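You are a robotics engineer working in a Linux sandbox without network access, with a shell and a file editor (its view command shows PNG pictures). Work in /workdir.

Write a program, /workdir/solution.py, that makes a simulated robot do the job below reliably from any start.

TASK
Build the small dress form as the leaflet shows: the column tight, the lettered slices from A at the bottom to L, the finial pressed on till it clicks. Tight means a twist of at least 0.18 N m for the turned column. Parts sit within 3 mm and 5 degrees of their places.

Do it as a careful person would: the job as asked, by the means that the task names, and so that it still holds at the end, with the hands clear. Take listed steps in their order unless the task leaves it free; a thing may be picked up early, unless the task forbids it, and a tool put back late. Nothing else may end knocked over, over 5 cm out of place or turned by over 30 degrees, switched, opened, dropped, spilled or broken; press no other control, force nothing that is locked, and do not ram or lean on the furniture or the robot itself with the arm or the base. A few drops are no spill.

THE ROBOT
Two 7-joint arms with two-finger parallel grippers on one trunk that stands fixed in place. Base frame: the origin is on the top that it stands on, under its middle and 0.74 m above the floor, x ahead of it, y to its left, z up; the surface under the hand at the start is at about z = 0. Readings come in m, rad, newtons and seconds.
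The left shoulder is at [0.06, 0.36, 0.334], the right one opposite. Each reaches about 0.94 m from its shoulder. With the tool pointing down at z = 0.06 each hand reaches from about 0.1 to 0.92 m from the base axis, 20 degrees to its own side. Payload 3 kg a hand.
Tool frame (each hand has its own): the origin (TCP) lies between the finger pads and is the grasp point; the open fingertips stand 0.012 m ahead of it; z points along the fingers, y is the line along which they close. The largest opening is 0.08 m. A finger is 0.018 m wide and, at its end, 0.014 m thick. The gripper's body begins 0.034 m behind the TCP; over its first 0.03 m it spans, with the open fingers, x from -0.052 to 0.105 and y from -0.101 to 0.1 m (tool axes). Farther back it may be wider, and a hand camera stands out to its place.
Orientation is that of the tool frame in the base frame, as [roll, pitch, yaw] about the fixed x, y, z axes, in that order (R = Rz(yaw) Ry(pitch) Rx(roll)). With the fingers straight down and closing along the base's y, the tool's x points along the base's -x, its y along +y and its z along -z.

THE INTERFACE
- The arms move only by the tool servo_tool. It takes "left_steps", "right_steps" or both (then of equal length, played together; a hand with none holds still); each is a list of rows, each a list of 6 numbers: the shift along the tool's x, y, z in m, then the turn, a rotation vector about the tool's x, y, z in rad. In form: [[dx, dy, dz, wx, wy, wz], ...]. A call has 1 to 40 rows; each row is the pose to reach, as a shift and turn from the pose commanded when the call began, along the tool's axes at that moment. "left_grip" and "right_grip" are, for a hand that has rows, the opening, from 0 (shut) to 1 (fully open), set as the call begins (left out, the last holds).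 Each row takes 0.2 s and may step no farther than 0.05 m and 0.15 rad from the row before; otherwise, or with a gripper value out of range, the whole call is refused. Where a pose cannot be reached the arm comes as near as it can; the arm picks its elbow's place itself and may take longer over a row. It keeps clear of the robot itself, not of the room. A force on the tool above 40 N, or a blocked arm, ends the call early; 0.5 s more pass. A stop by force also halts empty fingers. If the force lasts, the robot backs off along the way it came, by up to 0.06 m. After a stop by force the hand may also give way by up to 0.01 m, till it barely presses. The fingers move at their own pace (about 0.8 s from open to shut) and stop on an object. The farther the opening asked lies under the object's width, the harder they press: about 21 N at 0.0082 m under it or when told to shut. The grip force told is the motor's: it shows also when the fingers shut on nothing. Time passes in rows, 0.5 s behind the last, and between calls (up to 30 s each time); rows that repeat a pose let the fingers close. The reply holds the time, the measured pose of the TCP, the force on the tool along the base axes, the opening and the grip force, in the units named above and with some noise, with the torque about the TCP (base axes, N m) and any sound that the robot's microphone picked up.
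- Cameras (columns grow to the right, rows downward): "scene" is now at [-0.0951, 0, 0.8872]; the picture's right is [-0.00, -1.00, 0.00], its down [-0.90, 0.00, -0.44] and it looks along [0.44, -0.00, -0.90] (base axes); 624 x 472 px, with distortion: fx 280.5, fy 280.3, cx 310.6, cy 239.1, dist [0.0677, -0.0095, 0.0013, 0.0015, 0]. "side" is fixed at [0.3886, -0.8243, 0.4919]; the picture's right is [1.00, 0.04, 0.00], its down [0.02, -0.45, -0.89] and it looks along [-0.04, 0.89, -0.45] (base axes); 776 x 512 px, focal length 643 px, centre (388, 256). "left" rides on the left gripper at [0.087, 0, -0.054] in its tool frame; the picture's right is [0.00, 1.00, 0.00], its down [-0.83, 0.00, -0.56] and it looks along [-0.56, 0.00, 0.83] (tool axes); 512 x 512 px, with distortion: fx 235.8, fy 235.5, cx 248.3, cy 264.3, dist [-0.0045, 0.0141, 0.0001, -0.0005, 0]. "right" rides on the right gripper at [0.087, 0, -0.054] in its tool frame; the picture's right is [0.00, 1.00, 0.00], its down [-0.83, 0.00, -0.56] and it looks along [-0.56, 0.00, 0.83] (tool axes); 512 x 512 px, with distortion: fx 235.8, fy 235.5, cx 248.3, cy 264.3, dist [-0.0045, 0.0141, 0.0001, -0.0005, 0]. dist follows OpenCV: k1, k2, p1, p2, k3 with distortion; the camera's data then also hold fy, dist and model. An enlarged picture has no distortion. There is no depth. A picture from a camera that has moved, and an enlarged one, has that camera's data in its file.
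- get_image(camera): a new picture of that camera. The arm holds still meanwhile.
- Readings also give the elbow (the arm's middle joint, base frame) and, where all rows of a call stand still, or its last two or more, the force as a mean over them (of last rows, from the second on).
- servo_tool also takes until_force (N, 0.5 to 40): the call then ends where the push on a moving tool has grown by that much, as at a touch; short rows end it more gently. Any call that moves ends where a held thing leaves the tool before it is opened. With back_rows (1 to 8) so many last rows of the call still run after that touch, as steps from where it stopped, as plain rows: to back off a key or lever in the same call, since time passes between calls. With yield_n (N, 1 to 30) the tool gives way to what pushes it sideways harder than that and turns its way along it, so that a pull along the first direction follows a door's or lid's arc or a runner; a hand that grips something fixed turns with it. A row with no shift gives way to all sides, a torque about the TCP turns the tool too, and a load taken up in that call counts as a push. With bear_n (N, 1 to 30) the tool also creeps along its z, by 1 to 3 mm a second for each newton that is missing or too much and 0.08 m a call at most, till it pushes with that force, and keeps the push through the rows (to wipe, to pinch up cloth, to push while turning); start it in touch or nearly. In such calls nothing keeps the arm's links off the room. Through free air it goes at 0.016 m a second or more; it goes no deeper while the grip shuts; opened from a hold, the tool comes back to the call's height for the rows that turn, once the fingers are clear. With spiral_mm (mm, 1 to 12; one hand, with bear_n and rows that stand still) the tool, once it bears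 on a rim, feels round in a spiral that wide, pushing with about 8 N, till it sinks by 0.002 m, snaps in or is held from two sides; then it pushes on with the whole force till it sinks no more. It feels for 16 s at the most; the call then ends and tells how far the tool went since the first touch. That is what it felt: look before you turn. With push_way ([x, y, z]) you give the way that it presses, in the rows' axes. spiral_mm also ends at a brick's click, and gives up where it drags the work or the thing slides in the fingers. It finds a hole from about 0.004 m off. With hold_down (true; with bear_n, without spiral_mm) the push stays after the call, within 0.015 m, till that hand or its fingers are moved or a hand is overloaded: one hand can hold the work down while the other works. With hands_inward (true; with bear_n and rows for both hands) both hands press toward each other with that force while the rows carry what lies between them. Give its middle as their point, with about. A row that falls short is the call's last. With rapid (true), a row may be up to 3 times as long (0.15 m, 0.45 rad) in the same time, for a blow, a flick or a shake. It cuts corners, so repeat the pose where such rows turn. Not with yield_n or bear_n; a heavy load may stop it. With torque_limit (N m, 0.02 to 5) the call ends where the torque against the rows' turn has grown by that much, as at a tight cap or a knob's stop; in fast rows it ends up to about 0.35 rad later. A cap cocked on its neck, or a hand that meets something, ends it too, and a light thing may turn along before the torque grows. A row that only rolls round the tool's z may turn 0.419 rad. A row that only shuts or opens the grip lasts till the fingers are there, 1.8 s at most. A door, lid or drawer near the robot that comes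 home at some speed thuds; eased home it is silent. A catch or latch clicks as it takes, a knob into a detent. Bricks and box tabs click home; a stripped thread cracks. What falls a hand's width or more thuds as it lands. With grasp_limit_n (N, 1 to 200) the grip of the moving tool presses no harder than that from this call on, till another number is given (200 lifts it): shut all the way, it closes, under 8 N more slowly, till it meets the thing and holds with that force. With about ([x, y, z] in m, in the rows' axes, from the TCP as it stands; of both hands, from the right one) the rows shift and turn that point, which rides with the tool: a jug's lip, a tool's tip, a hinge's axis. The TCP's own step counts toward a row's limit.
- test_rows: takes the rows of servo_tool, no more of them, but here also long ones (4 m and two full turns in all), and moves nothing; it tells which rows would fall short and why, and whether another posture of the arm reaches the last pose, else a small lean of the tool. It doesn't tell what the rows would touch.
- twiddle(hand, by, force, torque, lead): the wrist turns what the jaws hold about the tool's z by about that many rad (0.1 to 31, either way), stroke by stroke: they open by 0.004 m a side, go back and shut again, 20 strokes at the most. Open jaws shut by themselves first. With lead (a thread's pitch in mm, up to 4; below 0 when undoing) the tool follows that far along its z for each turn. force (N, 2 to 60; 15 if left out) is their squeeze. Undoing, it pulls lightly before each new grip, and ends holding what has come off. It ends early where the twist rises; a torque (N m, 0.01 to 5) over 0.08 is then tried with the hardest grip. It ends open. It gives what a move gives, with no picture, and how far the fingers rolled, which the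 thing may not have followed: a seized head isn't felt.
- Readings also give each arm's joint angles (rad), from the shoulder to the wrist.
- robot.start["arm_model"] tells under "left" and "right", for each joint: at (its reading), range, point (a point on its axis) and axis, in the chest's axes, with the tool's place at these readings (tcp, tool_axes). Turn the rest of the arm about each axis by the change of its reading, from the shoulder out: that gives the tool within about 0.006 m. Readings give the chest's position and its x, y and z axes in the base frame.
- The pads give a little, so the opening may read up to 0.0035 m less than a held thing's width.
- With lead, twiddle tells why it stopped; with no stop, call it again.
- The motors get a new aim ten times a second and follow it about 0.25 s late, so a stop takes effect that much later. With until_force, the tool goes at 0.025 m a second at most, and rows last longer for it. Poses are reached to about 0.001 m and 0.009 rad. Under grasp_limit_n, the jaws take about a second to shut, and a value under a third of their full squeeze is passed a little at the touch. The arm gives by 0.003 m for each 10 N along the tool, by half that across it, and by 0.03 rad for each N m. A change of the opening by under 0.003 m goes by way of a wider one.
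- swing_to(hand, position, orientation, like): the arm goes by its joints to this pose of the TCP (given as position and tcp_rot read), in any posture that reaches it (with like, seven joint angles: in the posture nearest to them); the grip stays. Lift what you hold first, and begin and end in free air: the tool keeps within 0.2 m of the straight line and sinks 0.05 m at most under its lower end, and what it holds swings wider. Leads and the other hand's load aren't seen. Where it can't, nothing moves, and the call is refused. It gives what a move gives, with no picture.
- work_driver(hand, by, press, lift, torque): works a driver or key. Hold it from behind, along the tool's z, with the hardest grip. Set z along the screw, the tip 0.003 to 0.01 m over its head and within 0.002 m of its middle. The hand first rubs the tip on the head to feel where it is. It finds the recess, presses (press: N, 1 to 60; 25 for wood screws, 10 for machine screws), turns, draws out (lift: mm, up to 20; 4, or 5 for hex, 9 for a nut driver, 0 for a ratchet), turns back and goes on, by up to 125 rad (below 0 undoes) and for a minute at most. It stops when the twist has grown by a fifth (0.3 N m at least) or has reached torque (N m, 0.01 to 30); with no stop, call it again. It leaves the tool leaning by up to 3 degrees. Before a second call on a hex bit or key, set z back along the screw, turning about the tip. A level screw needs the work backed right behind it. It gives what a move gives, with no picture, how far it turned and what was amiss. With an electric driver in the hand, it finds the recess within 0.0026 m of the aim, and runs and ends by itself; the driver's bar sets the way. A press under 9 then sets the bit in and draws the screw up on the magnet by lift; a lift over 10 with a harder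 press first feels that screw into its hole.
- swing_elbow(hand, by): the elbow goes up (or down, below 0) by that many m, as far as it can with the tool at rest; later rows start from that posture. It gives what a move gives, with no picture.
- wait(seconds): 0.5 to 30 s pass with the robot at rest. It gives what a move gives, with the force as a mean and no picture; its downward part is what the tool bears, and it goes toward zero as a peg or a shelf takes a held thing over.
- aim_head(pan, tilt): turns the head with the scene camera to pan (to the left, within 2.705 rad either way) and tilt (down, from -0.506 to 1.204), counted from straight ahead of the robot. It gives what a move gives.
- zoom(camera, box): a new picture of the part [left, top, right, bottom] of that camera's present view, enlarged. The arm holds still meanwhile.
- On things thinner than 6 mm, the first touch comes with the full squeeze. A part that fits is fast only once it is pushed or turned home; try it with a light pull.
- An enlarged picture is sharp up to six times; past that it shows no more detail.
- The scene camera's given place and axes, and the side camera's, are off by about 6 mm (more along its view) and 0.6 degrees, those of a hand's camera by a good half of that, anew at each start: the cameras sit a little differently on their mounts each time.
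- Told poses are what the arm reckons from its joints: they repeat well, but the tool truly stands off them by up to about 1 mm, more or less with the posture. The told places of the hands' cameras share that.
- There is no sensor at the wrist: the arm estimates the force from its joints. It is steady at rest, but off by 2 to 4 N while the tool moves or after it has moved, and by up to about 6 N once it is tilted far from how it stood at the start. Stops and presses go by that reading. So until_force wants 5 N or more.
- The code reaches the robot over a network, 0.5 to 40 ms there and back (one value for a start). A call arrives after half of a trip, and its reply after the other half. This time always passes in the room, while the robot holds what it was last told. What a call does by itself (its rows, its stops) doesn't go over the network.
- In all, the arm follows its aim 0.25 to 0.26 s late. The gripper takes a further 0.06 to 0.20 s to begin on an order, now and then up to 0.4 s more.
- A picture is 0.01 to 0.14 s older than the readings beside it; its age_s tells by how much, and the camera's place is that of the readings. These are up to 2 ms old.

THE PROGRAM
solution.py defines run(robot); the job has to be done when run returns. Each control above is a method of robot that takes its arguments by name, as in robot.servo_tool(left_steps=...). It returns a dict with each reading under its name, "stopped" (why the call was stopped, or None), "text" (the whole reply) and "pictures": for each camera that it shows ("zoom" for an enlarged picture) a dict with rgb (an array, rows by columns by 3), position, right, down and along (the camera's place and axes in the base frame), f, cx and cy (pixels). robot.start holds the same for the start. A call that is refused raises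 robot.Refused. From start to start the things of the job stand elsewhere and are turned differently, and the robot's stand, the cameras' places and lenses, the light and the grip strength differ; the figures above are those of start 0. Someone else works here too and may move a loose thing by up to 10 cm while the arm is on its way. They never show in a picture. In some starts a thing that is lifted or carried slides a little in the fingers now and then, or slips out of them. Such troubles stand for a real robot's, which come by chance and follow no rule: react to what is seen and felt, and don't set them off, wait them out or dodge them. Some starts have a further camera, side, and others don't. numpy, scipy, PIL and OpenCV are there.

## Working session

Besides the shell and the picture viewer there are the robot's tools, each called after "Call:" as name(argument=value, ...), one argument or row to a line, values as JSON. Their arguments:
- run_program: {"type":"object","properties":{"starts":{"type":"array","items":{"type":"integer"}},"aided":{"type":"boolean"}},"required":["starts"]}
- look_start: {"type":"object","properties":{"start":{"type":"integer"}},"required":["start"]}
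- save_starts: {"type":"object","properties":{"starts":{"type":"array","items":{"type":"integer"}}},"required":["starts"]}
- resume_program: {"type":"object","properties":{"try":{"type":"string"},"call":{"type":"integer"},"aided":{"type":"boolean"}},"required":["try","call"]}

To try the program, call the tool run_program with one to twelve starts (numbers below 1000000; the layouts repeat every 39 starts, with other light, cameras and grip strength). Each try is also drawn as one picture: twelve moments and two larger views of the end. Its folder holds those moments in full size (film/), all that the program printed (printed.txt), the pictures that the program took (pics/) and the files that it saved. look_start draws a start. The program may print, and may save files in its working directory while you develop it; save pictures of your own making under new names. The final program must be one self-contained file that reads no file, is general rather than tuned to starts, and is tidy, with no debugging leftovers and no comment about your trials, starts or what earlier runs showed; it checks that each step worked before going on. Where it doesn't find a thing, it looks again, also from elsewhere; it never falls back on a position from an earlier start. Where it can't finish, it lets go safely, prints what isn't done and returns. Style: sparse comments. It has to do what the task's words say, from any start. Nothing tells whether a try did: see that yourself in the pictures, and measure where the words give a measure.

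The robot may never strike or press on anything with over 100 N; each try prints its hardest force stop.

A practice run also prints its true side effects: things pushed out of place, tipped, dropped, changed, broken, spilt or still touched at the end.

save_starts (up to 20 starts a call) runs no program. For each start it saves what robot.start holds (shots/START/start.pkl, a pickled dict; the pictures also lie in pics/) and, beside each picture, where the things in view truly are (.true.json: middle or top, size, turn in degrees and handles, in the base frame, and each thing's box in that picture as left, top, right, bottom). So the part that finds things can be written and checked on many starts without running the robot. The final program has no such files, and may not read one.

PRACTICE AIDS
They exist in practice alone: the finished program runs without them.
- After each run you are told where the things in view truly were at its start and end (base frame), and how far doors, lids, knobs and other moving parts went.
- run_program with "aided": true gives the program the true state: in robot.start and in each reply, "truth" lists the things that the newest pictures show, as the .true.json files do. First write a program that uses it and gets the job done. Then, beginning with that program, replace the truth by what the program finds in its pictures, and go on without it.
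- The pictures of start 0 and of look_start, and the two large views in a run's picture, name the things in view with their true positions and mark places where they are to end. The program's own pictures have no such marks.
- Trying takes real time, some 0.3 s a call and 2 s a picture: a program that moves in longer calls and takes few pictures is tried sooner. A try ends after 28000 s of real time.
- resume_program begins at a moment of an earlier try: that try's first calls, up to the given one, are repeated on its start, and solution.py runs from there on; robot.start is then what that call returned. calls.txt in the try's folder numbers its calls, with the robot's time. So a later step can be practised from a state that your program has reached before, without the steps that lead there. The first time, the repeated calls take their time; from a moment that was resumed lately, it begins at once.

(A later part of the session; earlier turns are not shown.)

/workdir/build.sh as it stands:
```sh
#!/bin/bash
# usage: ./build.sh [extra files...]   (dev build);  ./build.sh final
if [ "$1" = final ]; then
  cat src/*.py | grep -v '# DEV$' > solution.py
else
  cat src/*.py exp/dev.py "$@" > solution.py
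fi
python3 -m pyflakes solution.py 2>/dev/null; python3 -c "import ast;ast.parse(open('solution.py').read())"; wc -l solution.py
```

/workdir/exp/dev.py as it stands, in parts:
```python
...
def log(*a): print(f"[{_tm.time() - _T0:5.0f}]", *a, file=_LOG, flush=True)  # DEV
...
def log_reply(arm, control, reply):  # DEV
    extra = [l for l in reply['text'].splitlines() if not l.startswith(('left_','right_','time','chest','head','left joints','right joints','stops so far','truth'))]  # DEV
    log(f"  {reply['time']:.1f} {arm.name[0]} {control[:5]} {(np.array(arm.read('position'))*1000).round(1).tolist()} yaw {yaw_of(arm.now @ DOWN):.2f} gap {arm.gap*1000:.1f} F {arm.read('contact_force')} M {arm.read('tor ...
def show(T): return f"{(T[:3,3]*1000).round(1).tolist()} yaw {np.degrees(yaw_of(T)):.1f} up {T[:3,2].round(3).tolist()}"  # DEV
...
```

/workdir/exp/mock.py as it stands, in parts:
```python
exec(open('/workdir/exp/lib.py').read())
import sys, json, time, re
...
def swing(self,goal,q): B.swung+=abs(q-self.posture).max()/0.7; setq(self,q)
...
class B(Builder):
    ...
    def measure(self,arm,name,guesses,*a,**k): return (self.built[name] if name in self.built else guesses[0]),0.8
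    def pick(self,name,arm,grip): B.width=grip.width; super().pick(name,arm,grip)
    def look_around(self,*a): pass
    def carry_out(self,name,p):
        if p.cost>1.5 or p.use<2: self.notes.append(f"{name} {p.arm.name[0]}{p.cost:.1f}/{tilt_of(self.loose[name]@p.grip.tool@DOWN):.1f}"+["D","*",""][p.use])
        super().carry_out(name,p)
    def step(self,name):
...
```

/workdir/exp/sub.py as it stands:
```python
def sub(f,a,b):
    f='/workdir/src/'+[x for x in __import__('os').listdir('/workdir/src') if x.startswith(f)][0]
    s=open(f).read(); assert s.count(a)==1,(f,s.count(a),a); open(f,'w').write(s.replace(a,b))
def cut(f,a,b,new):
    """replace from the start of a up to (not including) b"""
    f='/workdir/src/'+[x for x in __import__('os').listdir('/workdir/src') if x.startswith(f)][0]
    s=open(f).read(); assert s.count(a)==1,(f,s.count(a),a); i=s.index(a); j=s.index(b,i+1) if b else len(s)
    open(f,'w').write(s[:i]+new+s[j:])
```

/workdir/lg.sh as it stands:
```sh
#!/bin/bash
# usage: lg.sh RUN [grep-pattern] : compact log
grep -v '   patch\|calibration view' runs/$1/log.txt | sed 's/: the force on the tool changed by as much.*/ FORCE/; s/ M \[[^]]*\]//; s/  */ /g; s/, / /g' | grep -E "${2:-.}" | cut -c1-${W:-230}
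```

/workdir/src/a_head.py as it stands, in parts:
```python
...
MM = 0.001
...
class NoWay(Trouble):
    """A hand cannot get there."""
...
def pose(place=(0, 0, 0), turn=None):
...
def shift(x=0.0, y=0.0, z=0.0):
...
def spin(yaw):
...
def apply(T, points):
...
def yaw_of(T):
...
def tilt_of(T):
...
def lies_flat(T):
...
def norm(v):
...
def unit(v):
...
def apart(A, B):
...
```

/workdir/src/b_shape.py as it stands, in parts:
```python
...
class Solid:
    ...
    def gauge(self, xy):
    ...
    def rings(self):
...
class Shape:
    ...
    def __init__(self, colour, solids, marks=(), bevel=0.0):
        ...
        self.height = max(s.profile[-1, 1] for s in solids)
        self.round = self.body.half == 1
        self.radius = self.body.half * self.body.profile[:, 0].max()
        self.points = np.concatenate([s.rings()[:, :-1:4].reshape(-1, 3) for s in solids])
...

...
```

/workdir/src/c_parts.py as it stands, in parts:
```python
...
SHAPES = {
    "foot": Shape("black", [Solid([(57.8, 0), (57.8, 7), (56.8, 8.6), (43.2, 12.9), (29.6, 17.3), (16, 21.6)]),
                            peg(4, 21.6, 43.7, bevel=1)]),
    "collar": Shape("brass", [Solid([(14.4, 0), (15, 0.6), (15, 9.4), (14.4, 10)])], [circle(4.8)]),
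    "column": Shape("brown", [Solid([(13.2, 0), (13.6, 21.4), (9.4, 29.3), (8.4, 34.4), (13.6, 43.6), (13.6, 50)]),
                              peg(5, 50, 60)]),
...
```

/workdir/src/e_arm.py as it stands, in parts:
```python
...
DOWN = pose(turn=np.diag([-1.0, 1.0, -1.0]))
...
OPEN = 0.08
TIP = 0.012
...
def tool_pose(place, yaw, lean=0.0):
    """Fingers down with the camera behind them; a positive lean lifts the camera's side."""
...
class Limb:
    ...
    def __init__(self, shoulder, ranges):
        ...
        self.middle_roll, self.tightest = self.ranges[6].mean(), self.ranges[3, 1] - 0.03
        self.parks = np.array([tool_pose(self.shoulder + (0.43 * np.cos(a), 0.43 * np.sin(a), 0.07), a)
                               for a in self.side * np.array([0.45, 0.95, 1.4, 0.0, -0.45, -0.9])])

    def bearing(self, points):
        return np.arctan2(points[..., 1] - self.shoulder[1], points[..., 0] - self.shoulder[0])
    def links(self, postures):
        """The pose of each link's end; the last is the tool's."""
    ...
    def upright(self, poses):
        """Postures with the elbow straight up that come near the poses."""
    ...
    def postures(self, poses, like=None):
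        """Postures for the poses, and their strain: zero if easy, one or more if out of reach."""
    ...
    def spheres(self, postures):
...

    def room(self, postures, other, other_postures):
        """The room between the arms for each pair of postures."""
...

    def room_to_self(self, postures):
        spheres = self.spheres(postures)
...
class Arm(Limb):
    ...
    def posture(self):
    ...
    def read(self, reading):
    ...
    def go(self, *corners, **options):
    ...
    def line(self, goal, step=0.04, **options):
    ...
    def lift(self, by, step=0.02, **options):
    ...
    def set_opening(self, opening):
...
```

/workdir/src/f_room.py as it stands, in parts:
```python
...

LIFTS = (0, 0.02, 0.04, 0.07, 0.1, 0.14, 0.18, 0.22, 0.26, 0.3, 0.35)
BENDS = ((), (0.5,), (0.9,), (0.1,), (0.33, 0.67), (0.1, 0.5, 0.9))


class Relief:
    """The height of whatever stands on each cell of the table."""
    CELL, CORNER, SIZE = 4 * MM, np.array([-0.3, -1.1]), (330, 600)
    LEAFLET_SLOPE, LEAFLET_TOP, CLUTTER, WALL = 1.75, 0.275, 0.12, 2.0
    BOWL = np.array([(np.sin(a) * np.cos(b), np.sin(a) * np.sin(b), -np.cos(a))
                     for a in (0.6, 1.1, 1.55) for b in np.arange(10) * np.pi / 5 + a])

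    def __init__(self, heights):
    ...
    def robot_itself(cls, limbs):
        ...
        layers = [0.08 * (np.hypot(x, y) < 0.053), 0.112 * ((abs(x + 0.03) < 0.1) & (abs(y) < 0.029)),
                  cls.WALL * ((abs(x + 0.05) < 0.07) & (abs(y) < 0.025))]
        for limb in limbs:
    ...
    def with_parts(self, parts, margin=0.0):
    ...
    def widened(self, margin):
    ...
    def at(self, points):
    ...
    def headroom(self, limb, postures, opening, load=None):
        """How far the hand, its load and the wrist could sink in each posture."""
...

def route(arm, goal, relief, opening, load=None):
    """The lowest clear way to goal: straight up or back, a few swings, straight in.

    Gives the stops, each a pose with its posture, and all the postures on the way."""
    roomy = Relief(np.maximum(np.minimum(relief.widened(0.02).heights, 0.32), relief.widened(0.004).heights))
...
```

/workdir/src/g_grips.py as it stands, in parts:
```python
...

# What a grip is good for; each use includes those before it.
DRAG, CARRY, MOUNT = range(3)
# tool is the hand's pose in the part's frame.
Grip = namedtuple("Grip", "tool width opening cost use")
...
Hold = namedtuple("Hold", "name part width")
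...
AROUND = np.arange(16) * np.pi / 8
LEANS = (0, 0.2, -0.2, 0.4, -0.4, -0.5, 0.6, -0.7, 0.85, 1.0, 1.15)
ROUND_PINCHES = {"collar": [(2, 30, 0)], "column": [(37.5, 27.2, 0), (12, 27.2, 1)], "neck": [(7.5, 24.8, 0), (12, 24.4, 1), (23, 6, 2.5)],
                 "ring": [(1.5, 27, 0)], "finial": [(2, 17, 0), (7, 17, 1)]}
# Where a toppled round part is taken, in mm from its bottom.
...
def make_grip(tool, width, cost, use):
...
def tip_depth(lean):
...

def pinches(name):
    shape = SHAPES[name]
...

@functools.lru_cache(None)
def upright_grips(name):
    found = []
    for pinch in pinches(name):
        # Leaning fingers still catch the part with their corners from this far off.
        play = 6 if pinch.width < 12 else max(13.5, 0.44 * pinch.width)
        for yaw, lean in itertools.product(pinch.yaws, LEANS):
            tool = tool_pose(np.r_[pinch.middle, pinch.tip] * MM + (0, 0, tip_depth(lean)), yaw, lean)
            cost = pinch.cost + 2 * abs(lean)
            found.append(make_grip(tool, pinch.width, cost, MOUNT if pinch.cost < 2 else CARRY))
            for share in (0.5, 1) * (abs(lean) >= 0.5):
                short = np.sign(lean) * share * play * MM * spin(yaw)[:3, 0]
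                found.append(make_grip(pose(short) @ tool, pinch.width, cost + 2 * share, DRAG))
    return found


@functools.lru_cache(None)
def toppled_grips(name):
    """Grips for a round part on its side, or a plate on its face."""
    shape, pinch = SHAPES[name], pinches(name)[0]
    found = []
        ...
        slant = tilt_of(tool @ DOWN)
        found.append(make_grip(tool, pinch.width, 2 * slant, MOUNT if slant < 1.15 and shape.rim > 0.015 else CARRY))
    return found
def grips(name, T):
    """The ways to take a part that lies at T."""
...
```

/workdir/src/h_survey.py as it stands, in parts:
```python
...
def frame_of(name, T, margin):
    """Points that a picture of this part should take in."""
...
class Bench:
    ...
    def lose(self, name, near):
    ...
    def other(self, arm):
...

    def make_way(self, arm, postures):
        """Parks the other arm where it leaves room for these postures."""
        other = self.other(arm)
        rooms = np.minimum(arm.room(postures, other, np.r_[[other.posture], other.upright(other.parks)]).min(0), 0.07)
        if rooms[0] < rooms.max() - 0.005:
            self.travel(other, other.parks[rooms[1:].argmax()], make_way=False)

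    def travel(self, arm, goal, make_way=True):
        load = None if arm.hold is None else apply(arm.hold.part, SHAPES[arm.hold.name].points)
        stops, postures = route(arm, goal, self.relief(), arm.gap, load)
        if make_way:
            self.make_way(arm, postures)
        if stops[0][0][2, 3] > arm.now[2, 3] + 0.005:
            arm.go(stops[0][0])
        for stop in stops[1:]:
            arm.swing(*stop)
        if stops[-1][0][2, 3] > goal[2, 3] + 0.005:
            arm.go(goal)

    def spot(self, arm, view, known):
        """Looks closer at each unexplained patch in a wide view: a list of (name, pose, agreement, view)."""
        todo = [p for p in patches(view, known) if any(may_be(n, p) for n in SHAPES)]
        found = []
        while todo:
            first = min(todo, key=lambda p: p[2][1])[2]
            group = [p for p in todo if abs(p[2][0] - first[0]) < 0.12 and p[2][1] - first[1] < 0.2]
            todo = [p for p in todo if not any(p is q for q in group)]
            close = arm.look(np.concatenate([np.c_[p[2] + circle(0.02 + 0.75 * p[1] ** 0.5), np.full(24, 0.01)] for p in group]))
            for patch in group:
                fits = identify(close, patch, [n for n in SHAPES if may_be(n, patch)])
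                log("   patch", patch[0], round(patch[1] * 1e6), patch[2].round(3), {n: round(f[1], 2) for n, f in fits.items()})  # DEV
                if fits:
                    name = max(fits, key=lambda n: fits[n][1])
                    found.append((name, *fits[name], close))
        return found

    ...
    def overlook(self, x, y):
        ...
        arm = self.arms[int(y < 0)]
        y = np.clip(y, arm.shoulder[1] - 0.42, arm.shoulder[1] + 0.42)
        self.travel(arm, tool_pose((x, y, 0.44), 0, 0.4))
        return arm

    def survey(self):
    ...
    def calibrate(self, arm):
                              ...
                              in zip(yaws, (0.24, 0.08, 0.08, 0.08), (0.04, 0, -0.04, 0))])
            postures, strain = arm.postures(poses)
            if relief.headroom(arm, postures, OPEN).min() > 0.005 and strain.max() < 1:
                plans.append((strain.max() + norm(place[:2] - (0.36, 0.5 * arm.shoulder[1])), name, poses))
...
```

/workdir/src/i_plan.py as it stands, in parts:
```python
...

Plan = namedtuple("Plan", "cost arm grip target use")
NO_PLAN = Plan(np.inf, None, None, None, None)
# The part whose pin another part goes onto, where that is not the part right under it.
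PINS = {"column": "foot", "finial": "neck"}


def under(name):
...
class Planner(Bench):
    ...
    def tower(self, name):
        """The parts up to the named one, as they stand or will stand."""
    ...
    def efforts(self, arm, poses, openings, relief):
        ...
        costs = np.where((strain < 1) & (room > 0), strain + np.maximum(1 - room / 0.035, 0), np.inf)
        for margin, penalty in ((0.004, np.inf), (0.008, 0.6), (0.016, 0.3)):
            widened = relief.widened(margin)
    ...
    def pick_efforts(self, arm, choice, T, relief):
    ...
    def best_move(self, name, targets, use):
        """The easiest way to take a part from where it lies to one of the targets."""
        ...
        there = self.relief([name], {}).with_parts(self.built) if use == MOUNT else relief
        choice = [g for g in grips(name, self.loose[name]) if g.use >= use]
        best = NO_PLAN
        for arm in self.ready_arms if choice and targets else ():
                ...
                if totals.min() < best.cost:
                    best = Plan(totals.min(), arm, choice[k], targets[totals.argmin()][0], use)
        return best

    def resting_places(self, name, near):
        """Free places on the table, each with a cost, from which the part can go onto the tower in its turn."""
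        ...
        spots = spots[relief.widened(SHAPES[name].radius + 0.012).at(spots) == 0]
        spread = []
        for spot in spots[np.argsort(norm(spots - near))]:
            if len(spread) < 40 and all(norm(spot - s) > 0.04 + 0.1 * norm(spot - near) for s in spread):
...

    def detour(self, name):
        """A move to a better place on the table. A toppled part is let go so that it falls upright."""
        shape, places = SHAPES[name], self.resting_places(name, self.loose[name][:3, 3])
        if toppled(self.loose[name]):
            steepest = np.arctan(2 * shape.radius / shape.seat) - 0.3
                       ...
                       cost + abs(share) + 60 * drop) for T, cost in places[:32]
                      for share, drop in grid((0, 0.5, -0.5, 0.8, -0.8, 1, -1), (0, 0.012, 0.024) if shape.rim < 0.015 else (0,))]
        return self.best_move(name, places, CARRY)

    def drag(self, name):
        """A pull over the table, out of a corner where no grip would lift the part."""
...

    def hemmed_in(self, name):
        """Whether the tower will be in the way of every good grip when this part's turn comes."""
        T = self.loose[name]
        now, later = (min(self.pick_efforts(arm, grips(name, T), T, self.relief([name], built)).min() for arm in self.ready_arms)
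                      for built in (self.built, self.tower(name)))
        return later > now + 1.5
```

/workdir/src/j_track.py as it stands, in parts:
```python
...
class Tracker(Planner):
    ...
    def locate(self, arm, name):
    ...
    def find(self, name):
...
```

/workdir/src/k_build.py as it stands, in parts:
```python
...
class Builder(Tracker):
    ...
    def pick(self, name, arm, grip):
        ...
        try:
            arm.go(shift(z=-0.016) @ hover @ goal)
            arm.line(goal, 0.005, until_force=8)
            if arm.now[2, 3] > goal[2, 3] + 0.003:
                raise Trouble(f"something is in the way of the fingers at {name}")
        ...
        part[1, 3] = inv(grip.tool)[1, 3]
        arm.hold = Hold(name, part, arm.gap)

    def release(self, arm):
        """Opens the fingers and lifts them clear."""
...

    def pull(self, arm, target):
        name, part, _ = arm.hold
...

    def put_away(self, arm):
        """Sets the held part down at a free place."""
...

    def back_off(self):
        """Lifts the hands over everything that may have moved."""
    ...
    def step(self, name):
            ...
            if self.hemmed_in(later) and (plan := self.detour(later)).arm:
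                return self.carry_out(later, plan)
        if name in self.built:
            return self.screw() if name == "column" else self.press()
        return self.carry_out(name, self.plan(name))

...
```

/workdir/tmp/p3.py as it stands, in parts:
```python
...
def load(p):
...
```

```bash
cd /workdir && python3 - <<'EOF'
s=open('exp/dev.py').read()
s=s.replace("gap {arm.gap*1000:.1f} F {arm.read('contact_force')} M {arm.read('torque')}","gap {arm.gap*1000:.1f} F {arm.read('contact_force')} M {arm.read('joint angles')}")
open('exp/dev.py','w').write(s)
EOF
./lg.sh 016_start30 | grep -B14 'TROUBLE' | head -8 | cut -c1-120
cat > tmp/t.py <<'EOF'
import sys; sys.path.insert(0,'/workdir/exp')
from mock import *
b=B(R); L,Rr=b.arms
def rep(a,T,oT,note):
    o=b.other(a); q,s=a.postures([T]); oq=o.postures([oT])[0]
    d=norm(a.spheres(q)[0][:,None]-o.spheres(oq)[0])-a.RADII[:,None]-a.RADII
    sp=a.spheres(q)[0]; e=norm(sp[10:,None]-sp[None,:4])-a.RADII[10:,None]-a.RADII[:4]
    print(note,q.round(2),s.round(2),'room',d.min().round(3),np.unravel_index(d.argmin(),d.shape),'self',e.min().round(3),np.add(np.unravel_index(e.argmin(),e.shape),(10,0)))
np.set_printoptions(legacy='1.25')
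for z in (0.054,0.09,0.121,0.15): rep(L,tool_pose((0.2869,0.3874,z),-0.25),Rr.parks[0],f'4 stuck {z}')
for z in (0.046,0.12,0.2076): rep(Rr,tool_pose((0.1282,0.1788,z),3.04),L.parks[0],f'30 {z}')
for z in (0.046,0.15,0.266): rep(Rr,tool_pose((0.196,0.389,z),-0.38+np.pi*0,0.85*0),L.parks[4],f'3 {z}')
for z in (0.054,0.1,0.15): rep(Rr,tool_pose((0.103,-0.117,z),np.radians(135),0.2),L.parks[0],f'10 {z}')
for z in (0.054,0.1,0.2,0.3): rep(Rr,tool_pose((0.287,0.387,z),np.radians(166)),L.parks[0],f'4r {z}')
EOF
python3 tmp/t.py; ./lg.sh 016_start3 | grep 'PLAN C'
```

```text
[ 511] 282.3 r servo [363.5 -89.4 157.3] yaw -2.76 gap 71.5 F [-0.4 0.2 -0.8]
[ 513] measure 38 B 0.77 [363.4 -87.4 109.0] yaw -158.2 up [-0.005 0.001 1.0] moved [-0.6 0.0 -0.4 2.7 4.6 -1.9] TRUE [(
[ 513] STEP C t 282.3
[ 513] PLAN C right 2.0 grip 1.0 lean 0.5 use 2 [362.8 -87.5 121.4] yaw -158.1 up [0.0 0.0 1.0]
[ 514] 283.2 r servo [363.6 -89.4 157.2] yaw -2.76 gap 68.4 F [-0.3 -0.6 -0.9]
[ 517] 285.7 l swing [132.6 784.3 404.5] yaw 1.40 gap 70.0 F [1.2 1.1 0.7]
[ 519] 286.7 r servo [363.9 -89.1 197.6] yaw -2.76 gap 68.4 F [-0.7 1.5 -1.1]
[ 521] 288.6 r swing [126.8 178.4 53.8] yaw 3.03 gap 68.4 F [-1.3 1.3 0.6]
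4 stuck 0.054 [[-0.26  0.13  0.52  3.01  1.58 -0.07 -1.57]] [inf] room 0.46 (2, 2) self 0.075 [19  0]
4 stuck 0.09 [[-1.2  -1.09  1.64  3.01  1.52  1.12 -1.29]] [inf] room 0.239 (6, 2) self 0.036 [11  2]
4 stuck 0.121 [[-1.12 -1.96  1.67  3.01  1.64  2.01 -1.26]] [inf] room 0.237 (7, 2) self 0.036 [11  2]
4 stuck 0.15 [[-1.19 -2.32  1.59  3.01  1.61  2.36 -1.34]] [inf] room 0.299 (7, 2) self 0.036 [11  2]
30 0.046 [[ 1.44  0.5   0.    2.22 -0.    0.42 -1.6 ]] [0.] room 0.013 (13, 2) self 0.31 [10  1]
30 0.12 [[ 1.44  0.33  0.    2.25 -0.    0.57 -1.6 ]] [0.] room 0.01 (14, 2) self 0.304 [10  2]
30 0.2076 [[ 1.44  0.15  0.    2.22 -0.    0.77 -1.6 ]] [0.] room -0.019 (18, 2) self 0.31 [10  1]
3 0.046 [[1.39 1.06 0.   1.15 0.   0.93 1.77]] [0.49] room -0.033 (12, 0) self 0.487 [10  1]
3 0.15 [[1.39 0.89 0.   1.19 0.   1.07 1.77]] [0.49] room -0.052 (12, 1) self 0.484 [10  1]
3 0.266 [[1.39 0.78 0.   1.07 0.   1.29 1.77]] [0.49] room -0.068 (19, 3) self 0.494 [10  1]
10 0.054 [[-0.08  0.12  1.31  3.01 -1.01  0.35 -0.13]] [0.56] room 0.265 (13, 2) self -0.019 [10  2]
10 0.1 [[ 2.51 -0.75 -1.4   3.01 -1.27  0.98 -0.03]] [0.7] room 0.263 (13, 2) self -0.022 [10  3]
10 0.15 [[ 2.43 -1.07 -1.24  3.01 -1.18  1.32 -0.06]] [0.66] room 0.268 (13, 2) self -0.01 [10  3]
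4r 0.054 [[ 1.28  1.14  0.    0.97 -0.    1.02 -1.62]] [0.22] room -0.006 (10, 2) self 0.501 [10  1]
4r 0.1 [[ 1.28  1.06  0.    1.01 -0.    1.07 -1.62]] [0.11] room -0.009 (12, 2) self 0.499 [10  1]
4r 0.2 [[ 1.28  0.93  0.    0.97 -0.    1.23 -1.62]] [0.22] room 0.011 (12, 2) self 0.501 [10  1]
4r 0.3 [[ 1.28  0.93 -0.    0.72 -0.    1.49 -1.62]] [0.95] room 0.002 (13, 10) self 0.513 [10  1]
[ 462] PLAN C right 3.5 grip 1.7 lean 0.84 use 2 [460.8 81.2 121.4] yaw -22.5 up [0.0 0.0 1.0]
[ 511] PLAN C right 0.1 grip 0 lean 0.0 use 2 [460.8 81.2 121.4] yaw -22.5 up [0.0 0.0 1.0]
```

```bash
cd /workdir && f() { sed 's/ up \[[^]]*\]//; s/^\[ *[0-9]*\]//' | cut -c1-150; }; ./lg.sh 016_start31 | grep -A10 'PLAN collar' | f; ./lg.sh 016_start28 | grep -A12 'PLAN H.*use 0' | f; for r in 25 15; do ./lg.sh 016_start$r 'found|missing|PLAN.*use [01]' | cut -c1-330; done; python3 - <<'EOF'
import pickle
for r in (15,25,31,3,4,10,28,30):
    s=pickle.load(open(f'/workdir/runs/016_start{r}/survey.pkl','rb')); print(r,{n:s['loose'][n][:2,3].round(3).tolist() for n in ('ring','finial','column') if n in s['loose']})
EOF
cat exp/relief_view.py
```

```text
 PLAN collar right 6.8 grip 3.7 lean 0.85 use 0 [233.8 -391.0 -0.2] yaw -15.1
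 80.5 r servo [420.1 -311.1 439.9] yaw -0.00 gap 43.9 F [-0.7 1.5 -1.2]
 82.6 r swing [186.8 -394.5 44.0] yaw -0.26 gap 43.9 F [0.1 2.2 -2.2]
 measure 2 collar 0.58 [173.7 -391.2 0.1] yaw -15.1 moved [-0.1 -0.3 0.3 0.0 -0.0 0.0] TRUE [([0.174 -0.391 0.005] -44.0 0 [0.0 0.01])]
 83.4 r servo [186.6 -394.7 27.2] yaw -0.26 gap 43.9 F [-0.9 1.8 -0.5]
 84.5 r servo [187.0 -394.5 17.4] yaw -0.26 gap 43.9 F [-0.6 3.5 -1.8]
 measure 3 collar 0.59 [173.6 -390.7 -0.3] yaw -15.1 moved [-0.2 0.5 -0.4 -0.6 -0.1 -0.0] TRUE [([0.174 -0.391 0.005] -44.0 0 [0.0 0.01])]
 85.8 r servo [186.8 -394.5 17.4] yaw -0.26 gap 0.0 F [-1.0 3.2 -2.3]
 86.9 r servo [186.8 -394.5 17.4] yaw -0.26 gap 43.7 F [-0.8 3.2 -2.5]
 TROUBLE Trouble the fingers did not close on collar
 88.2 r servo [186.5 -394.6 150.2] yaw -0.26 gap 43.7 F [-3.0 1.3 -1.6]
--
 PLAN collar right 8.8 grip 3.7 lean 0.85 use 0 [233.6 -390.7 -0.3] yaw -15.0
 89.8 r servo [186.6 -394.6 150.0] yaw -0.26 gap 43.7 F [-3.0 1.2 -1.2]
 91.5 r swing [186.7 -394.1 44.1] yaw -0.26 gap 43.7 F [-2.7 2.3 -1.5]
 measure 4 collar 0.07 [162.1 -392.9 -0.4] yaw -15.0 moved [-10.5 -5.1 -0.0 -0.0 -0.1 -0.0] TRUE [([0.147 -0.381 0.005] -42.0 0 [0.0 0.01])]
 TROUBLE Lost collar has moved or fallen
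 missing collar
 92.7 r servo [186.2 -394.1 149.8] yaw -0.26 gap 43.7 F [-0.9 1.6 -2.2]
 STEP collar t 92.7
 94.9 r swing [419.8 -391.2 440.5] yaw 0.00 gap 43.7 F [-2.8 2.7 -1.6]
 measure 5 collar 0.73 [147.4 -380.7 -1.1] yaw -0.0 moved [-0.4 0.3 -1.1 1.0 1.7 -0.0] TRUE [([0.147 -0.381 0.005] -42.0 0 [0.0 0.01])]
 STEP collar t 94.9
[ 34] found {'B': 0.85 'D': 0.86 'J': 0.85 'L': 0.85 'F': 0.84 'finial': 0.65 'H': 0.86 'collar': 0.64 'K': 0.81 'column': 0.7 'A': 0.8 'G': 0.74 'hip': 0.65 'foot': 0.68 'ring': 0.76 'C': 0.75 'I': 0.74 'E': 0.74 'neck': 0.78}
[ 36] found {'finial': 0.68 'D': 0.8 'J': 0.85 'F': 0.77 'B': 0.74 'H': 0.82 'column': 0.72 'L': 0.82 'hip': 0.69 'foot': 0.65 'K': 0.82 'C': 0.79 'A': 0.81 'E': 0.8 'G': 0.77 'collar': 0.69 'neck': 0.83 'I': 0.77 'ring': 0.75}
[ 65] PLAN G left 1.2 grip 1 lean 0.0 use 1 [390.0 238.2 0.0] yaw 180.0 up [0.0 0.0 1.0]
[ 331] PLAN hip right 6.1 grip 3.4 lean 0.2 use 1 [300.0 119.4 0.0] yaw 180.0 up [0.0 0.0 1.0]
[ 444] PLAN A left 5.2 grip 3 lean 0.0 use 1 [465.0 374.3 0.0] yaw 45.0 up [0.0 0.0 1.0]
[ 521] PLAN B left 6.0 grip 3.4 lean 0.2 use 1 [210.0 -45.7 0.0] yaw 45.0 up [0.0 0.0 1.0]
[ 871] missing I
15 {'ring': [0.666, 0.297], 'finial': [0.255, -0.348], 'column': [0.211, -0.058]}
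25 {'ring': [0.164, 0.157], 'finial': [0.436, -0.224], 'column': [0.162, -0.028]}
31 {'ring': [0.345, 0.189], 'finial': [0.326, -0.608], 'column': [0.267, -0.129]}
3 {'ring': [0.343, 0.395], 'finial': [0.484, -0.323], 'column': [0.28, 0.035]}
4 {'ring': [0.468, 0.514], 'finial': [0.362, -0.205], 'column': [0.183, 0.08]}
10 {'ring': [0.245, 0.235], 'finial': [0.332, -0.257], 'column': [0.083, -0.017]}
28 {'ring': [0.32, 0.241], 'finial': [0.546, -0.424], 'column': [0.145, -0.095]}
30 {'ring': [0.501, 0.355], 'finial': [0.194, -0.361], 'column': [0.296, 0.042]}
import sys; sys.path.insert(0,'/workdir/exp')
from plan_test import *
def draw(b, cy=None):
    h=b.relief().heights
    im=cv2.applyColorMap((np.clip(h/0.3,0,1)**0.6*255).astype(np.uint8),cv2.COLORMAP_JET); im[h==0]=255
    cy=b.built['foot'][1,3] if cy is None else cy
    j=int((cy+1.1)/0.004); im=im[60:280,j-140:j+140][::-1,::-1]
    im=cv2.resize(im,None,fx=2.2,fy=2.2,interpolation=0)
    for n,T in b.loose.items():
        u=(140-(T[1,3]-cy)/0.004)*2.2; v=(280-(T[0,3]+0.3)/0.004)*2.2
        cv2.putText(im,n[:4],(int(u)+8,int(v)-8),0,0.45,(0,0,0),1)
    return im
if __name__=='__main__':
    ims=[draw(bench(os.path.basename(d.rstrip('/')))) for d in sys.argv[1:]]
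    while len(ims)%2: ims.append(ims[0]*0)
    cv2.imwrite('/workdir/tmp/relief.png',np.vstack([np.hstack(ims[i:i+2]) for i in range(0,len(ims),2)]))
```

```bash
cd /workdir && cat > exp/sv.py <<'EOF'
"""sv.py RUN... : first survey view + relief"""
exec(open('/workdir/exp/lib.py').read())
import sys
rows=[]
for a in sys.argv[1:]:
    r,_,k=a.partition(':')
    s=pickle.load(open(f'runs/{r}/survey.pkl','rb'))
    h=Relief(s['heights']).with_parts(s['loose']).heights
    im=cv2.applyColorMap((np.clip(h/0.3,0,1)**0.6*255).astype(np.uint8),cv2.COLORMAP_JET); im[h==0]=255
    im=np.ascontiguousarray(im[44:300,95:455]); im=cv2.resize(im,None,fx=2,fy=2,interpolation=0)
    for n,T in s['loose'].items():
        cv2.putText(im,n[:4],(int(((T[1,3]+1.1)/0.004-95)*2)+8,int(((T[0,3]+0.3)/0.004-44)*2)-8),0,0.45,(0,0,0),1)
    rows.append(np.hstack([cv2.resize(s['views'][int(k or 0)][0][...,::-1],(512,512)),im]))
cv2.imwrite('tmp/m.png',np.vstack(rows))
EOF
python3 exp/sv.py 016_start15:1
```

```text
(no output)
```

View /workdir/tmp/m.png

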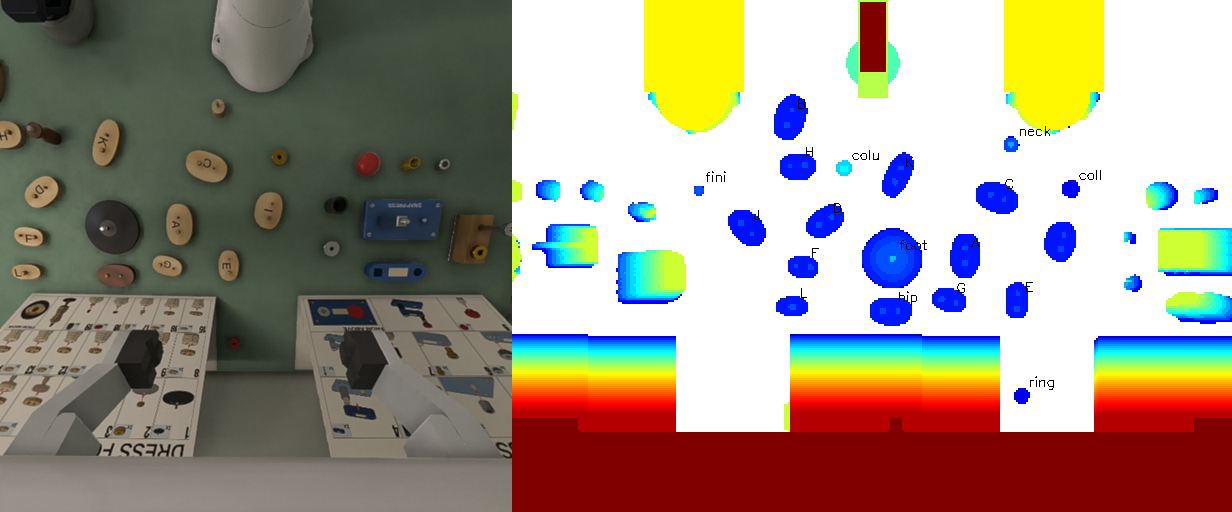

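```bash
cd /workdir && grep -m4 "out of reach" runs/016_start4/log.txt | sed 's/.*M \[[^]]*\]//' | cut -c1-420; grep -m1 "passed its limit" runs/016_start28/log.txt | sed 's/.*M \[[^]]*\]//'; grep -m1 "changed by as much" runs/016_start28/log.txt | sed 's/.*M \[[^]]*\]//';  ./lg.sh 016_start4 'PLAN C'
```

```text
 left hand out of reach, approached as far as the arm can: row 2 (row 2: the arm would meet the robot's body; short by 0.01 m and 0.0 rad)
 left hand out of reach, approached as far as the arm can: row 1 (row 1: the arm would meet the robot's body; short by 0.02 m and 0.0 rad)
 left hand out of reach, approached as far as the arm can: row 1 (row 1: the arm would meet the robot's body; short by 0.029 m and 0.0 rad)
 left hand out of reach, approached as far as the arm can: row 1 (row 1: the arm would meet the robot's body; short by 0.04 m and 0.0 rad)
 stopped (left hand): the force on the tool passed its limit at 40 N (the readings are from after the stop); the commanded pose is now the measured one
 stopped in row 11 (right hand): the force on the tool changed by as much as was asked; the commanded pose now lies on the row's line, as far along as the tool got
[ 507] PLAN C right 1.1 grip 0 lean 0.0 use 2 [361.3 103.8 121.4] yaw -0.6 up [0.0 0.0 1.0]
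[ 517] PLAN C right 1.1 grip 0 lean 0.0 use 2 [361.3 103.8 121.4] yaw -0.6 up [0.0 0.0 1.0]
[ 518] PLAN C left 1.4 grip 0.4 lean 0.2 use 2 [361.3 103.8 121.4] yaw -0.6 up [0.0 0.0 1.0]
```

```bash
cd /workdir && python3 - <<'EOF'
exec(open('/workdir/exp/sub.py').read())
# working width
sub('f','''    LEAFLET_SLOPE, LEAFLET_TOP, CLUTTER, WALL = 1.75, 0.275, 0.12, 2.0
''','''    LEAFLET_SLOPE, LEAFLET_TOP, CLUTTER, WALL = 1.75, 0.275, 0.12, 2.0
    # The arms stay within this far to each side, since what stands beyond is not looked at.
    HALF_WIDTH = 0.75
''')
sub('f','''                  cls.WALL * ((abs(x + 0.05) < 0.07) & (abs(y) < 0.025))]''','''                  cls.WALL * ((abs(x + 0.05) < 0.07) & (abs(y) < 0.025) | (abs(y) > cls.HALF_WIDTH))]''')
cut('e','        self.parks = ','    def bearing','''        self.parks = np.array([tool_pose(self.shoulder + apply(spin(self.side * bearing), (reach, 0, 0.07)), self.side * bearing)
                               for bearing, reach in ((0.45, 0.4), (0.95, 0.33), (1.4, 0.3), (0, 0.4), (-0.45, 0.43), (-0.9, 0.43))])

''')
sub('h','''        y = np.clip(y, arm.shoulder[1] - 0.42, arm.shoulder[1] + 0.42)
        self.travel(arm, tool_pose((x, y, 0.44), 0, 0.4))
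''','''        self.travel(arm, tool_pose((x, np.clip(y, -0.58, 0.58), 0.44), 0, 0.4))
''')
# room
cut('e','    def room(self','    def room_to_self','''    def gaps(self, postures, other, other_postures):
        """For each pair of postures, the gaps between this arm's spheres and the other arm's."""
        distance = norm(self.spheres(postures)[:, None, :, None] - other.spheres(other_postures)[:, None])
        return distance - self.RADII[:, None] - self.RADII

    def room(self, postures, other, other_postures):
        """The room that each posture leaves to the robot itself, with the other arm in the best of its postures."""
        return np.minimum(self.gaps(postures, other, other_postures).min((2, 3)).max(1), self.room_to_self(postures))

''')
cut('i','        postures, strain = arm.postures(poses)\n        strain = np.maximum','        for margin, penalty','''        (postures, strain), (raised, raised_strain) = arm.postures(poses), arm.postures(shift(z=0.045) @ poses)
        strain = np.maximum(strain, raised_strain)
        room = np.minimum(*(arm.room(q, other, other.upright(other.parks)) for q in (postures, raised)))
        folded = np.maximum(postures, raised)[:, 3] > arm.tightest - 0.01
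        costs = np.where((strain < 1) & (room > 0), strain + folded + np.maximum(2 - room / 0.025, 0), np.inf)
''')
cut('f','def route(',None,'''def route(arm, other, goal, relief, load=None):
    """The lowest clear way to goal: straight up or back, a few swings, straight in.

    Gives the stops, each a pose with its posture."""
    roomy = Relief(np.maximum(np.minimum(relief.widened(0.02).heights, 0.32), relief.widened(0.004).heights))

    def room(postures):
        return np.minimum(arm.room(postures, other, other.posture[None]), ROOMY)

    def stops_over(T, like):
        stops = {}
        outward = T[:2, 3] - arm.shoulder[:2]
        easier = unit(outward) * np.sign(0.5 - norm(outward))
        for slant in ((0, 0), 0.4 * easier, easier, (0.7 * np.sign(0.35 - T[0, 3]), 0)):
            poses = np.array([pose(lift * np.r_[slant, 1]) @ T for lift in LIFTS])
            postures, strain = arm.postures(poses, like)
            clear = (relief.headroom(arm, postures, arm.gap, load) >= 0) | (norm(slant) == 0)
            open_way = np.logical_and.accumulate((strain < 1.2) & clear)
            least = np.minimum.accumulate(room(postures))
            for k in np.flatnonzero(open_way & (roomy.headroom(arm, postures, arm.gap, load) > 0.012)):
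                stop = Stop(poses[k], postures[k], LIFTS[k] + 0.01 * norm(slant) + 20 * (least[0] - least[k]))
                stops[k] = min(stops.get(k, stop), stop, key=lambda s: s.cost)
        return stops.values()

    def swing_cost(first, last):
        postures = np.linspace(first, last, 3 + int(abs(last - first).max() / 0.04))
        places = arm.links(postures)[:, 6, :3, 3]
        direct = norm(np.cross(places - places[0], unit(places[-1] - places[0]))).max() < 0.16
        even = places[:, 2].min() > places[[0, -1], 2].min() - 0.04
        if not direct or not even or roomy.headroom(arm, postures, arm.gap, load).min() < 0.012:
            return np.inf
        rooms = room(postures)
        return 20 * (rooms[[0, -1]].min() - rooms.min())

    def via(start, end, share):
        T = arm.links((start.posture + share * (end.posture - start.posture))[None])[0, 6]
        T[:3, 3] = np.r_[arm.shoulder[:2] + 0.36 * unit(T[:2, 3] - arm.shoulder[:2]), max(start.pose[2, 3], end.pose[2, 3])]
        postures, strain = arm.postures([T])
        return [Stop(T, postures[0], 0)] if strain[0] < 1 else []

    ways = [(1.1 * start.cost + end.cost + 0.15 * len(bends), start, end, bends)
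            for start, end, bends in itertools.product(stops_over(arm.now, arm.posture), stops_over(goal, None), BENDS)]
    lowest, best = np.inf, None
    for cost, start, end, bends in sorted(ways, key=lambda way: way[0]):
        if cost >= lowest:
            break
        stops = [start, *(stop for share in bends for stop in via(start, end, share)), end]
        for first, last in zip(stops, stops[1:]):
            cost += swing_cost(first.posture, last.posture) if cost < lowest else 0
        if cost < lowest:
            lowest, best = cost, stops
    if best is None:
        raise NoWay(f"the {arm.name} hand has no clear way")
    return best


''')
sub('f','''BENDS = ''','''Stop = namedtuple("Stop", "pose posture cost")
ROOMY = 0.05
BENDS = ''')
sub('f','''LIFTS = (0, 0.02, 0.04, 0.07, 0.1, 0.14, 0.18, 0.22, 0.26, 0.3, 0.35)
Stop = namedtuple("Stop", "pose posture cost")
ROOMY = 0.05
''','''Stop = namedtuple("Stop", "pose posture cost")
ROOMY = 0.05
LIFTS = (0, 0.02, 0.04, 0.07, 0.1, 0.14, 0.18, 0.22, 0.26, 0.3, 0.35)
''')
sub('f','''a few swings, straight in.

    Gives the stops, each a pose with its posture."""''','''a few swings, straight in."""''')
cut('h','    def make_way','    def spot','''    def make_way(self, arm, postures):
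        """Parks the other arm where it leaves most room for these postures."""
        other = self.other(arm)
        gaps = arm.gaps(postures, other, np.r_[[other.posture], other.upright(other.parks)])
        crowding = np.sum(np.maximum(0.08 - gaps.min(2), 0) ** 2, 2).max(0) ** 0.5
        for k in np.argsort(crowding.round(3), kind="stable"):
            if crowding[k] > crowding[0] - 0.008:
                return
            with contextlib.suppress(NoWay):
                return self.move(other, other.parks[k - 1])

    def move(self, arm, goal):
        load = None if arm.hold is None else apply(arm.hold.part, SHAPES[arm.hold.name].points)
        other = self.other(arm)
        stops = route(arm, other, goal, self.relief(), load)
        if stops[0].pose[2, 3] > arm.now[2, 3] + 0.005:
            arm.go(stops[0].pose)
        for stop in stops[1:]:
            try:
                arm.swing(stop.pose, stop.posture)
            except NoWay:
                log("   refused", show(stop.pose), stop.posture.round(2), arm.room(np.linspace(arm.posture, stop.posture, 6), other, other.posture[None]).round(3))  # DEV
                if arm.room(stop.posture[None], other, other.posture[None])[0] < ROOMY:
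                    raise
                # Out of a tight place, rows may get through where a swing does not.
                arm.go(*arm.links(np.linspace(arm.posture, stop.posture, 12)[1:-1])[:, 6], stop.pose)
        if stops[-1].pose[2, 3] > goal[2, 3] + 0.005:
            arm.go(goal)

    def travel(self, arm, goal):
        ends = arm.upright(np.array([shift(z=lift) @ T for T in (arm.now, goal) for lift in (0, max(0.2 - T[2, 3], 0))]))
        self.make_way(arm, np.linspace(ends[:2], ends[2:], 12).reshape(-1, 7))
        self.move(arm, goal)

''')
# grips
sub('g','''# What a grip is good for; each use includes those before it.
DRAG, CARRY, MOUNT = range(3)''','''# What a grip is good for; one that will do for mounting will also do for carrying.
SLIDE, CARRY, MOUNT = range(3)''')
cut('g','def upright_grips','@functools.lru_cache(None)\ndef toppled','''def upright_grips(name):
    return [make_grip(tips_at(np.r_[pinch.middle, pinch.tip] * MM, yaw, lean), pinch.width,
                      pinch.cost + 2 * abs(lean), MOUNT if pinch.cost < 2 else CARRY)
            for pinch in pinches(name) for yaw in pinch.yaws for lean in LEANS]


@functools.lru_cache(None)
def touches(name):
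    """Ways to lay both fingertips, or one of them, on a flat part's top."""
    shape, found = SHAPES[name], []
    for yaw, lean, inward, side in itertools.product(AROUND, (0, 0.4, -0.4, -0.6, 0.8, 1.0), (0, 0.65), (0, 1, -1)):
        back = np.sign(lean) * spin(yaw)[:2, 0]
        spot = back * inward * shape.body.profile[-1, 0] / max(shape.body.gauge(back), 1e-6)
        tool = tips_at(np.r_[spot, shape.rim], yaw, lean) @ shift(y=side * (OPEN / 2 + 0.006))
        found.append(Grip(tool, 0, OPEN * abs(side), abs(lean) + inward + 0.5 * abs(side), SLIDE))
    return found if shape.flat else []


''')
sub('g','''def pinches(name):''','''def tips_at(place, yaw, lean):
    """The tool's pose with the lowest edge of the fingertips at place."""
    ahead = max(TIP * abs(np.sin(lean)) - 0.009 * np.cos(lean), 0)
    return tool_pose(place + apply(spin(yaw), (np.sign(lean) * ahead, 0, tip_depth(lean))), yaw, lean)


def pinches(name):''')
sub('g','slant < 1.15 and shape.rim > 0.015','slant < 1.15 and not shape.flat')
sub('g','"finial": [(2, 17, 0), (7, 17, 1)]','"finial": [(2, 17, 0), (7, 17, 1), (10.5, 17, 2.5)]')
sub('g','0.85, 1.0, 1.15)','0.85, 0.93, 1.0, 1.15)')
sub('b','''        self.round = self.body.half == 1
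''','''        self.round, self.flat = self.body.half == 1, self.rim < 0.015
''')
sub('i','if shape.rim < 0.015 else','if shape.flat else')
sub('i','"cost arm grip target use")\nNO_PLAN = Plan(np.inf, None, None, None, None)','"cost name arm grip target use")\nNO_PLAN = Plan(np.inf, *[None] * 5)')
sub('i','Plan(totals.min(), arm,','Plan(totals.min(), name, arm,')
sub('i','''        choice = [g for g in grips(name, self.loose[name]) if g.use >= use]
''','''        choice = touches(name) if use == SLIDE else [g for g in grips(name, self.loose[name]) if g.use >= use]
''')
sub('i','''    def resting_places(self, name, near):''','''    def resting_places(self, name, near, shun=None):''')
sub('i','''        spread = []
''','''        if shun is not None:
            spots = spots[norm(spots - shun) > NEIGHBOURHOOD + 0.02]
        spread = []
''')
sub('i','''PINS = {"column": "foot", "finial": "neck"}
''','''PINS = {"column": "foot", "finial": "neck"}
NEIGHBOURHOOD = 0.15
''')
sub('i','''    def detour(self, name):''','''    def detour(self, name, shun=None):''')
sub('i','self.resting_places(name, self.loose[name][:3, 3])\n','self.resting_places(name, self.loose[name][:3, 3], shun)\n')
cut('i','    def drag(self','    def hemmed_in','''    def slide_out(self, name):
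        """A slide over the table, out of a corner where no grip fits."""
        T, relief = self.loose[name], self.relief([name])
        rim = apply(T, SHAPES[name].body.rings()[0])
        openness = Relief(ndimage.distance_transform_edt(relief.heights < 0.07) * Relief.CELL)
        targets = []
        for yaw in AROUND if lies_flat(T) else ():
            for distance in np.arange(0.01, 0.075, 0.01):
                move = distance * spin(yaw)[:3, 0]
                if relief.at(rim + move).any():
                    break
                gain = openness.at(T[:3, 3] + move) - openness.at(T[:3, 3])
                if gain > 0.012:
                    targets.append((pose(move) @ T, 30 * (0.07 - gain)))
        return self.best_move(name, targets, SLIDE)

    def plan(self, name):
        """The next move towards getting this part onto the tower; it may be that of a neighbour."""
        place = self.loose[name][:3, 3]
        if SHAPES[name].round and lies_flat(self.loose[name]):
            self.loose[name] = pose(place) @ spin(self.arms[int(place[1] < 0)].bearing(place))
        plan = self.best_move(name, self.targets(name), MOUNT)
        for other_way, extra in ((self.detour, 2), (self.slide_out, 5)):
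            if plan.cost > extra + 0.5:
                other = other_way(name)
                plan = min(plan, other._replace(cost=other.cost + extra), key=lambda p: p.cost)
        distances = {n: norm(T[:3, 3] - place) for n, T in self.loose.items() if n != name}
        for neighbour in sorted(distances, key=lambda n: distances[n] - SHAPES[n].height):
            if plan.arm is None and distances[neighbour] < NEIGHBOURHOOD:
                plan = self.detour(neighbour, place)
        if plan.arm is None:
            raise NoWay(f"no hand can get at {name}")
        return plan

''')
sub('i','''        now, later = (min(self.pick_efforts(arm, grips(name, T), T, self.relief([name], built)).min() for arm in self.ready_arms)
                      for built in (self.built, self.tower(name)))
''','''        if apart(T, self.built["foot"])[0] > 0.25:
            return False
        now, later = (min(self.pick_efforts(arm, grips(name, T), T, self.relief([name], built)).min() for arm in self.ready_arms)
                      for built in (self.built, self.tower(name)))
''')
cut('k','    def pick(self','        try:\n            arm.go(shift(z=-0.016)','''    def approach(self, arm, name, grip):
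        """Takes the hand just over a part; gives the pose for the grip."""
        goal = self.loose[name] @ grip.tool
        hover = shift(z=frame_of(name, self.loose[name], 0.034)[:, 2].max() - goal[2, 3])
        arm.set_opening(grip.opening or 0.05)
        self.travel(arm, hover @ goal)
        goal = self.locate(arm, name) @ grip.tool
        arm.go(shift(z=-0.016) @ hover @ goal)
        return goal

    def pick(self, arm, name, grip):
        goal = self.approach(arm, name, grip)
''')
sub('k','''        try:
            arm.go(shift(z=-0.016) @ hover @ goal)
''','''        try:
''')
sub('k','''        arm.hold = Hold(name, part, arm.gap)
''','''        arm.hold = Hold(name, part, arm.gap)
        arm.lift(0.03, 0.012)
''')
cut('k','    def pull(self','    def put_away','''    def slide_along(self, arm, name, touch, target):
        """Presses a fingertip on a part and draws it over the table."""
        goal = self.approach(arm, name, touch)
        move = (target - self.loose[name])[:2, 3]
        arm.set_opening(touch.opening)
        arm.line(shift(z=-0.004) @ goal, 0.002, until_force=6)
        self.lose(name, target[:3, 3])
        arm.lift(-0.002)
        arm.line(pose(arm.now[:3, 3] + np.r_[move, 0], arm.aim[:3, :3]), 0.005, until_force=15)
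        arm.lift(0.03)

''')
cut('k','    def carry_out','    def back_off','''    def carry_out(self, plan):
        _, name, arm, grip, target, use = plan
        log("PLAN", name, plan.arm.name, round(plan.cost, 1), "grip", round(plan.grip.cost, 1), "lean", round(tilt_of(self.loose[name] @ plan.grip.tool @ DOWN), 2), "use", plan.use, show(plan.target))  # DEV
        self.failed.append((arm, self.loose[name] @ grip.tool))
        if use == SLIDE:
            self.slide_along(arm, name, grip, target)
        else:
            self.pick(arm, name, grip)
            (self.mount if use == MOUNT else self.set_down)(arm, target)
            self.failed.pop()

''')
sub('k','self.carry_out(later, plan)','self.carry_out(plan)')
sub('k','self.carry_out(name, self.plan(name))','self.carry_out(self.plan(name))')
s=open('exp/mock.py').read()
s=s.replace("def pick(self,name,arm,grip): B.width=grip.width; super().pick(name,arm,grip)","def pick(self,arm,name,grip): B.width=grip.width; super().pick(arm,name,grip)")
s=s.replace("    def look_around(self,*a): pass\n","    def find(self,name): self.loose[name]=shift(*self.missing.pop(name)[:2])@spin(yaw_of(self.last))\n")
s=s.replace("    def carry_out(self,name,p):\n","    def carry_out(self,p):\n        name=p.name; self.last=p.target\n").replace("super().carry_out(name,p)","super().carry_out(p)")
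open('exp/mock.py','w').write(s)
EOF
./build.sh; time V=1 OMP_NUM_THREADS=1 python3 exp/mock.py 0 3 4 10 15 25 28 30 31
```

```text
1906 solution.py
3r ok sw114 C r7.1/0.8D
4r ok sw120 D r0.1/0.0* hip r5.8/0.2* G r1.9/0.2 H r4.7/0.9 neck l2.4/0.9
10r ok sw112 L r3.2/0.0* column l3.4/1.0 hip l5.9/0.2* B l1.6/0.4 C r6.1/0.4D D l3.5/0.9 F l2.6/0.4 neck l2.0/0.8
15r ok sw129 G l1.2/0.0* hip l6.2/0.2* A l5.2/0.0* B r6.5/0.6* neck r1.6/0.5 ring l9.9/0.6D ring l1.8/0.0
25r FAIL neck [0.169 0.397] 19 foot [ 0.318 -0.02 ] sw109 collar l8.0/0.4D collar l2.3/0.4 hip l5.8/0.2* B l6.1/0.4* D l1.7/0.2 H l3.4/0.5 [neck: no hand can get at neck]x11
28r ok sw111 D r0.1/0.0* H r3.9/0.8 L l2.9/0.2
30r ok sw101 hip l5.7/0.2* B r4.7/0.8* C r2.0/0.5 L l1.6/0.4 finial l2.3/0.5
31r FAIL finial [ 0.326 -0.608] -43 foot [ 0.382 -0.171] sw122 collar r7.6/0.8D hip l5.9/0.2* B r1.7/0.0 D r2.1/0.4 F r1.7/0.0 H l2.0/0.4 J r6.0/0.0D [finial: no hand can get at finial]x11
real	1m30.706s
user	2m31.612s
sys	0m4.346s
```

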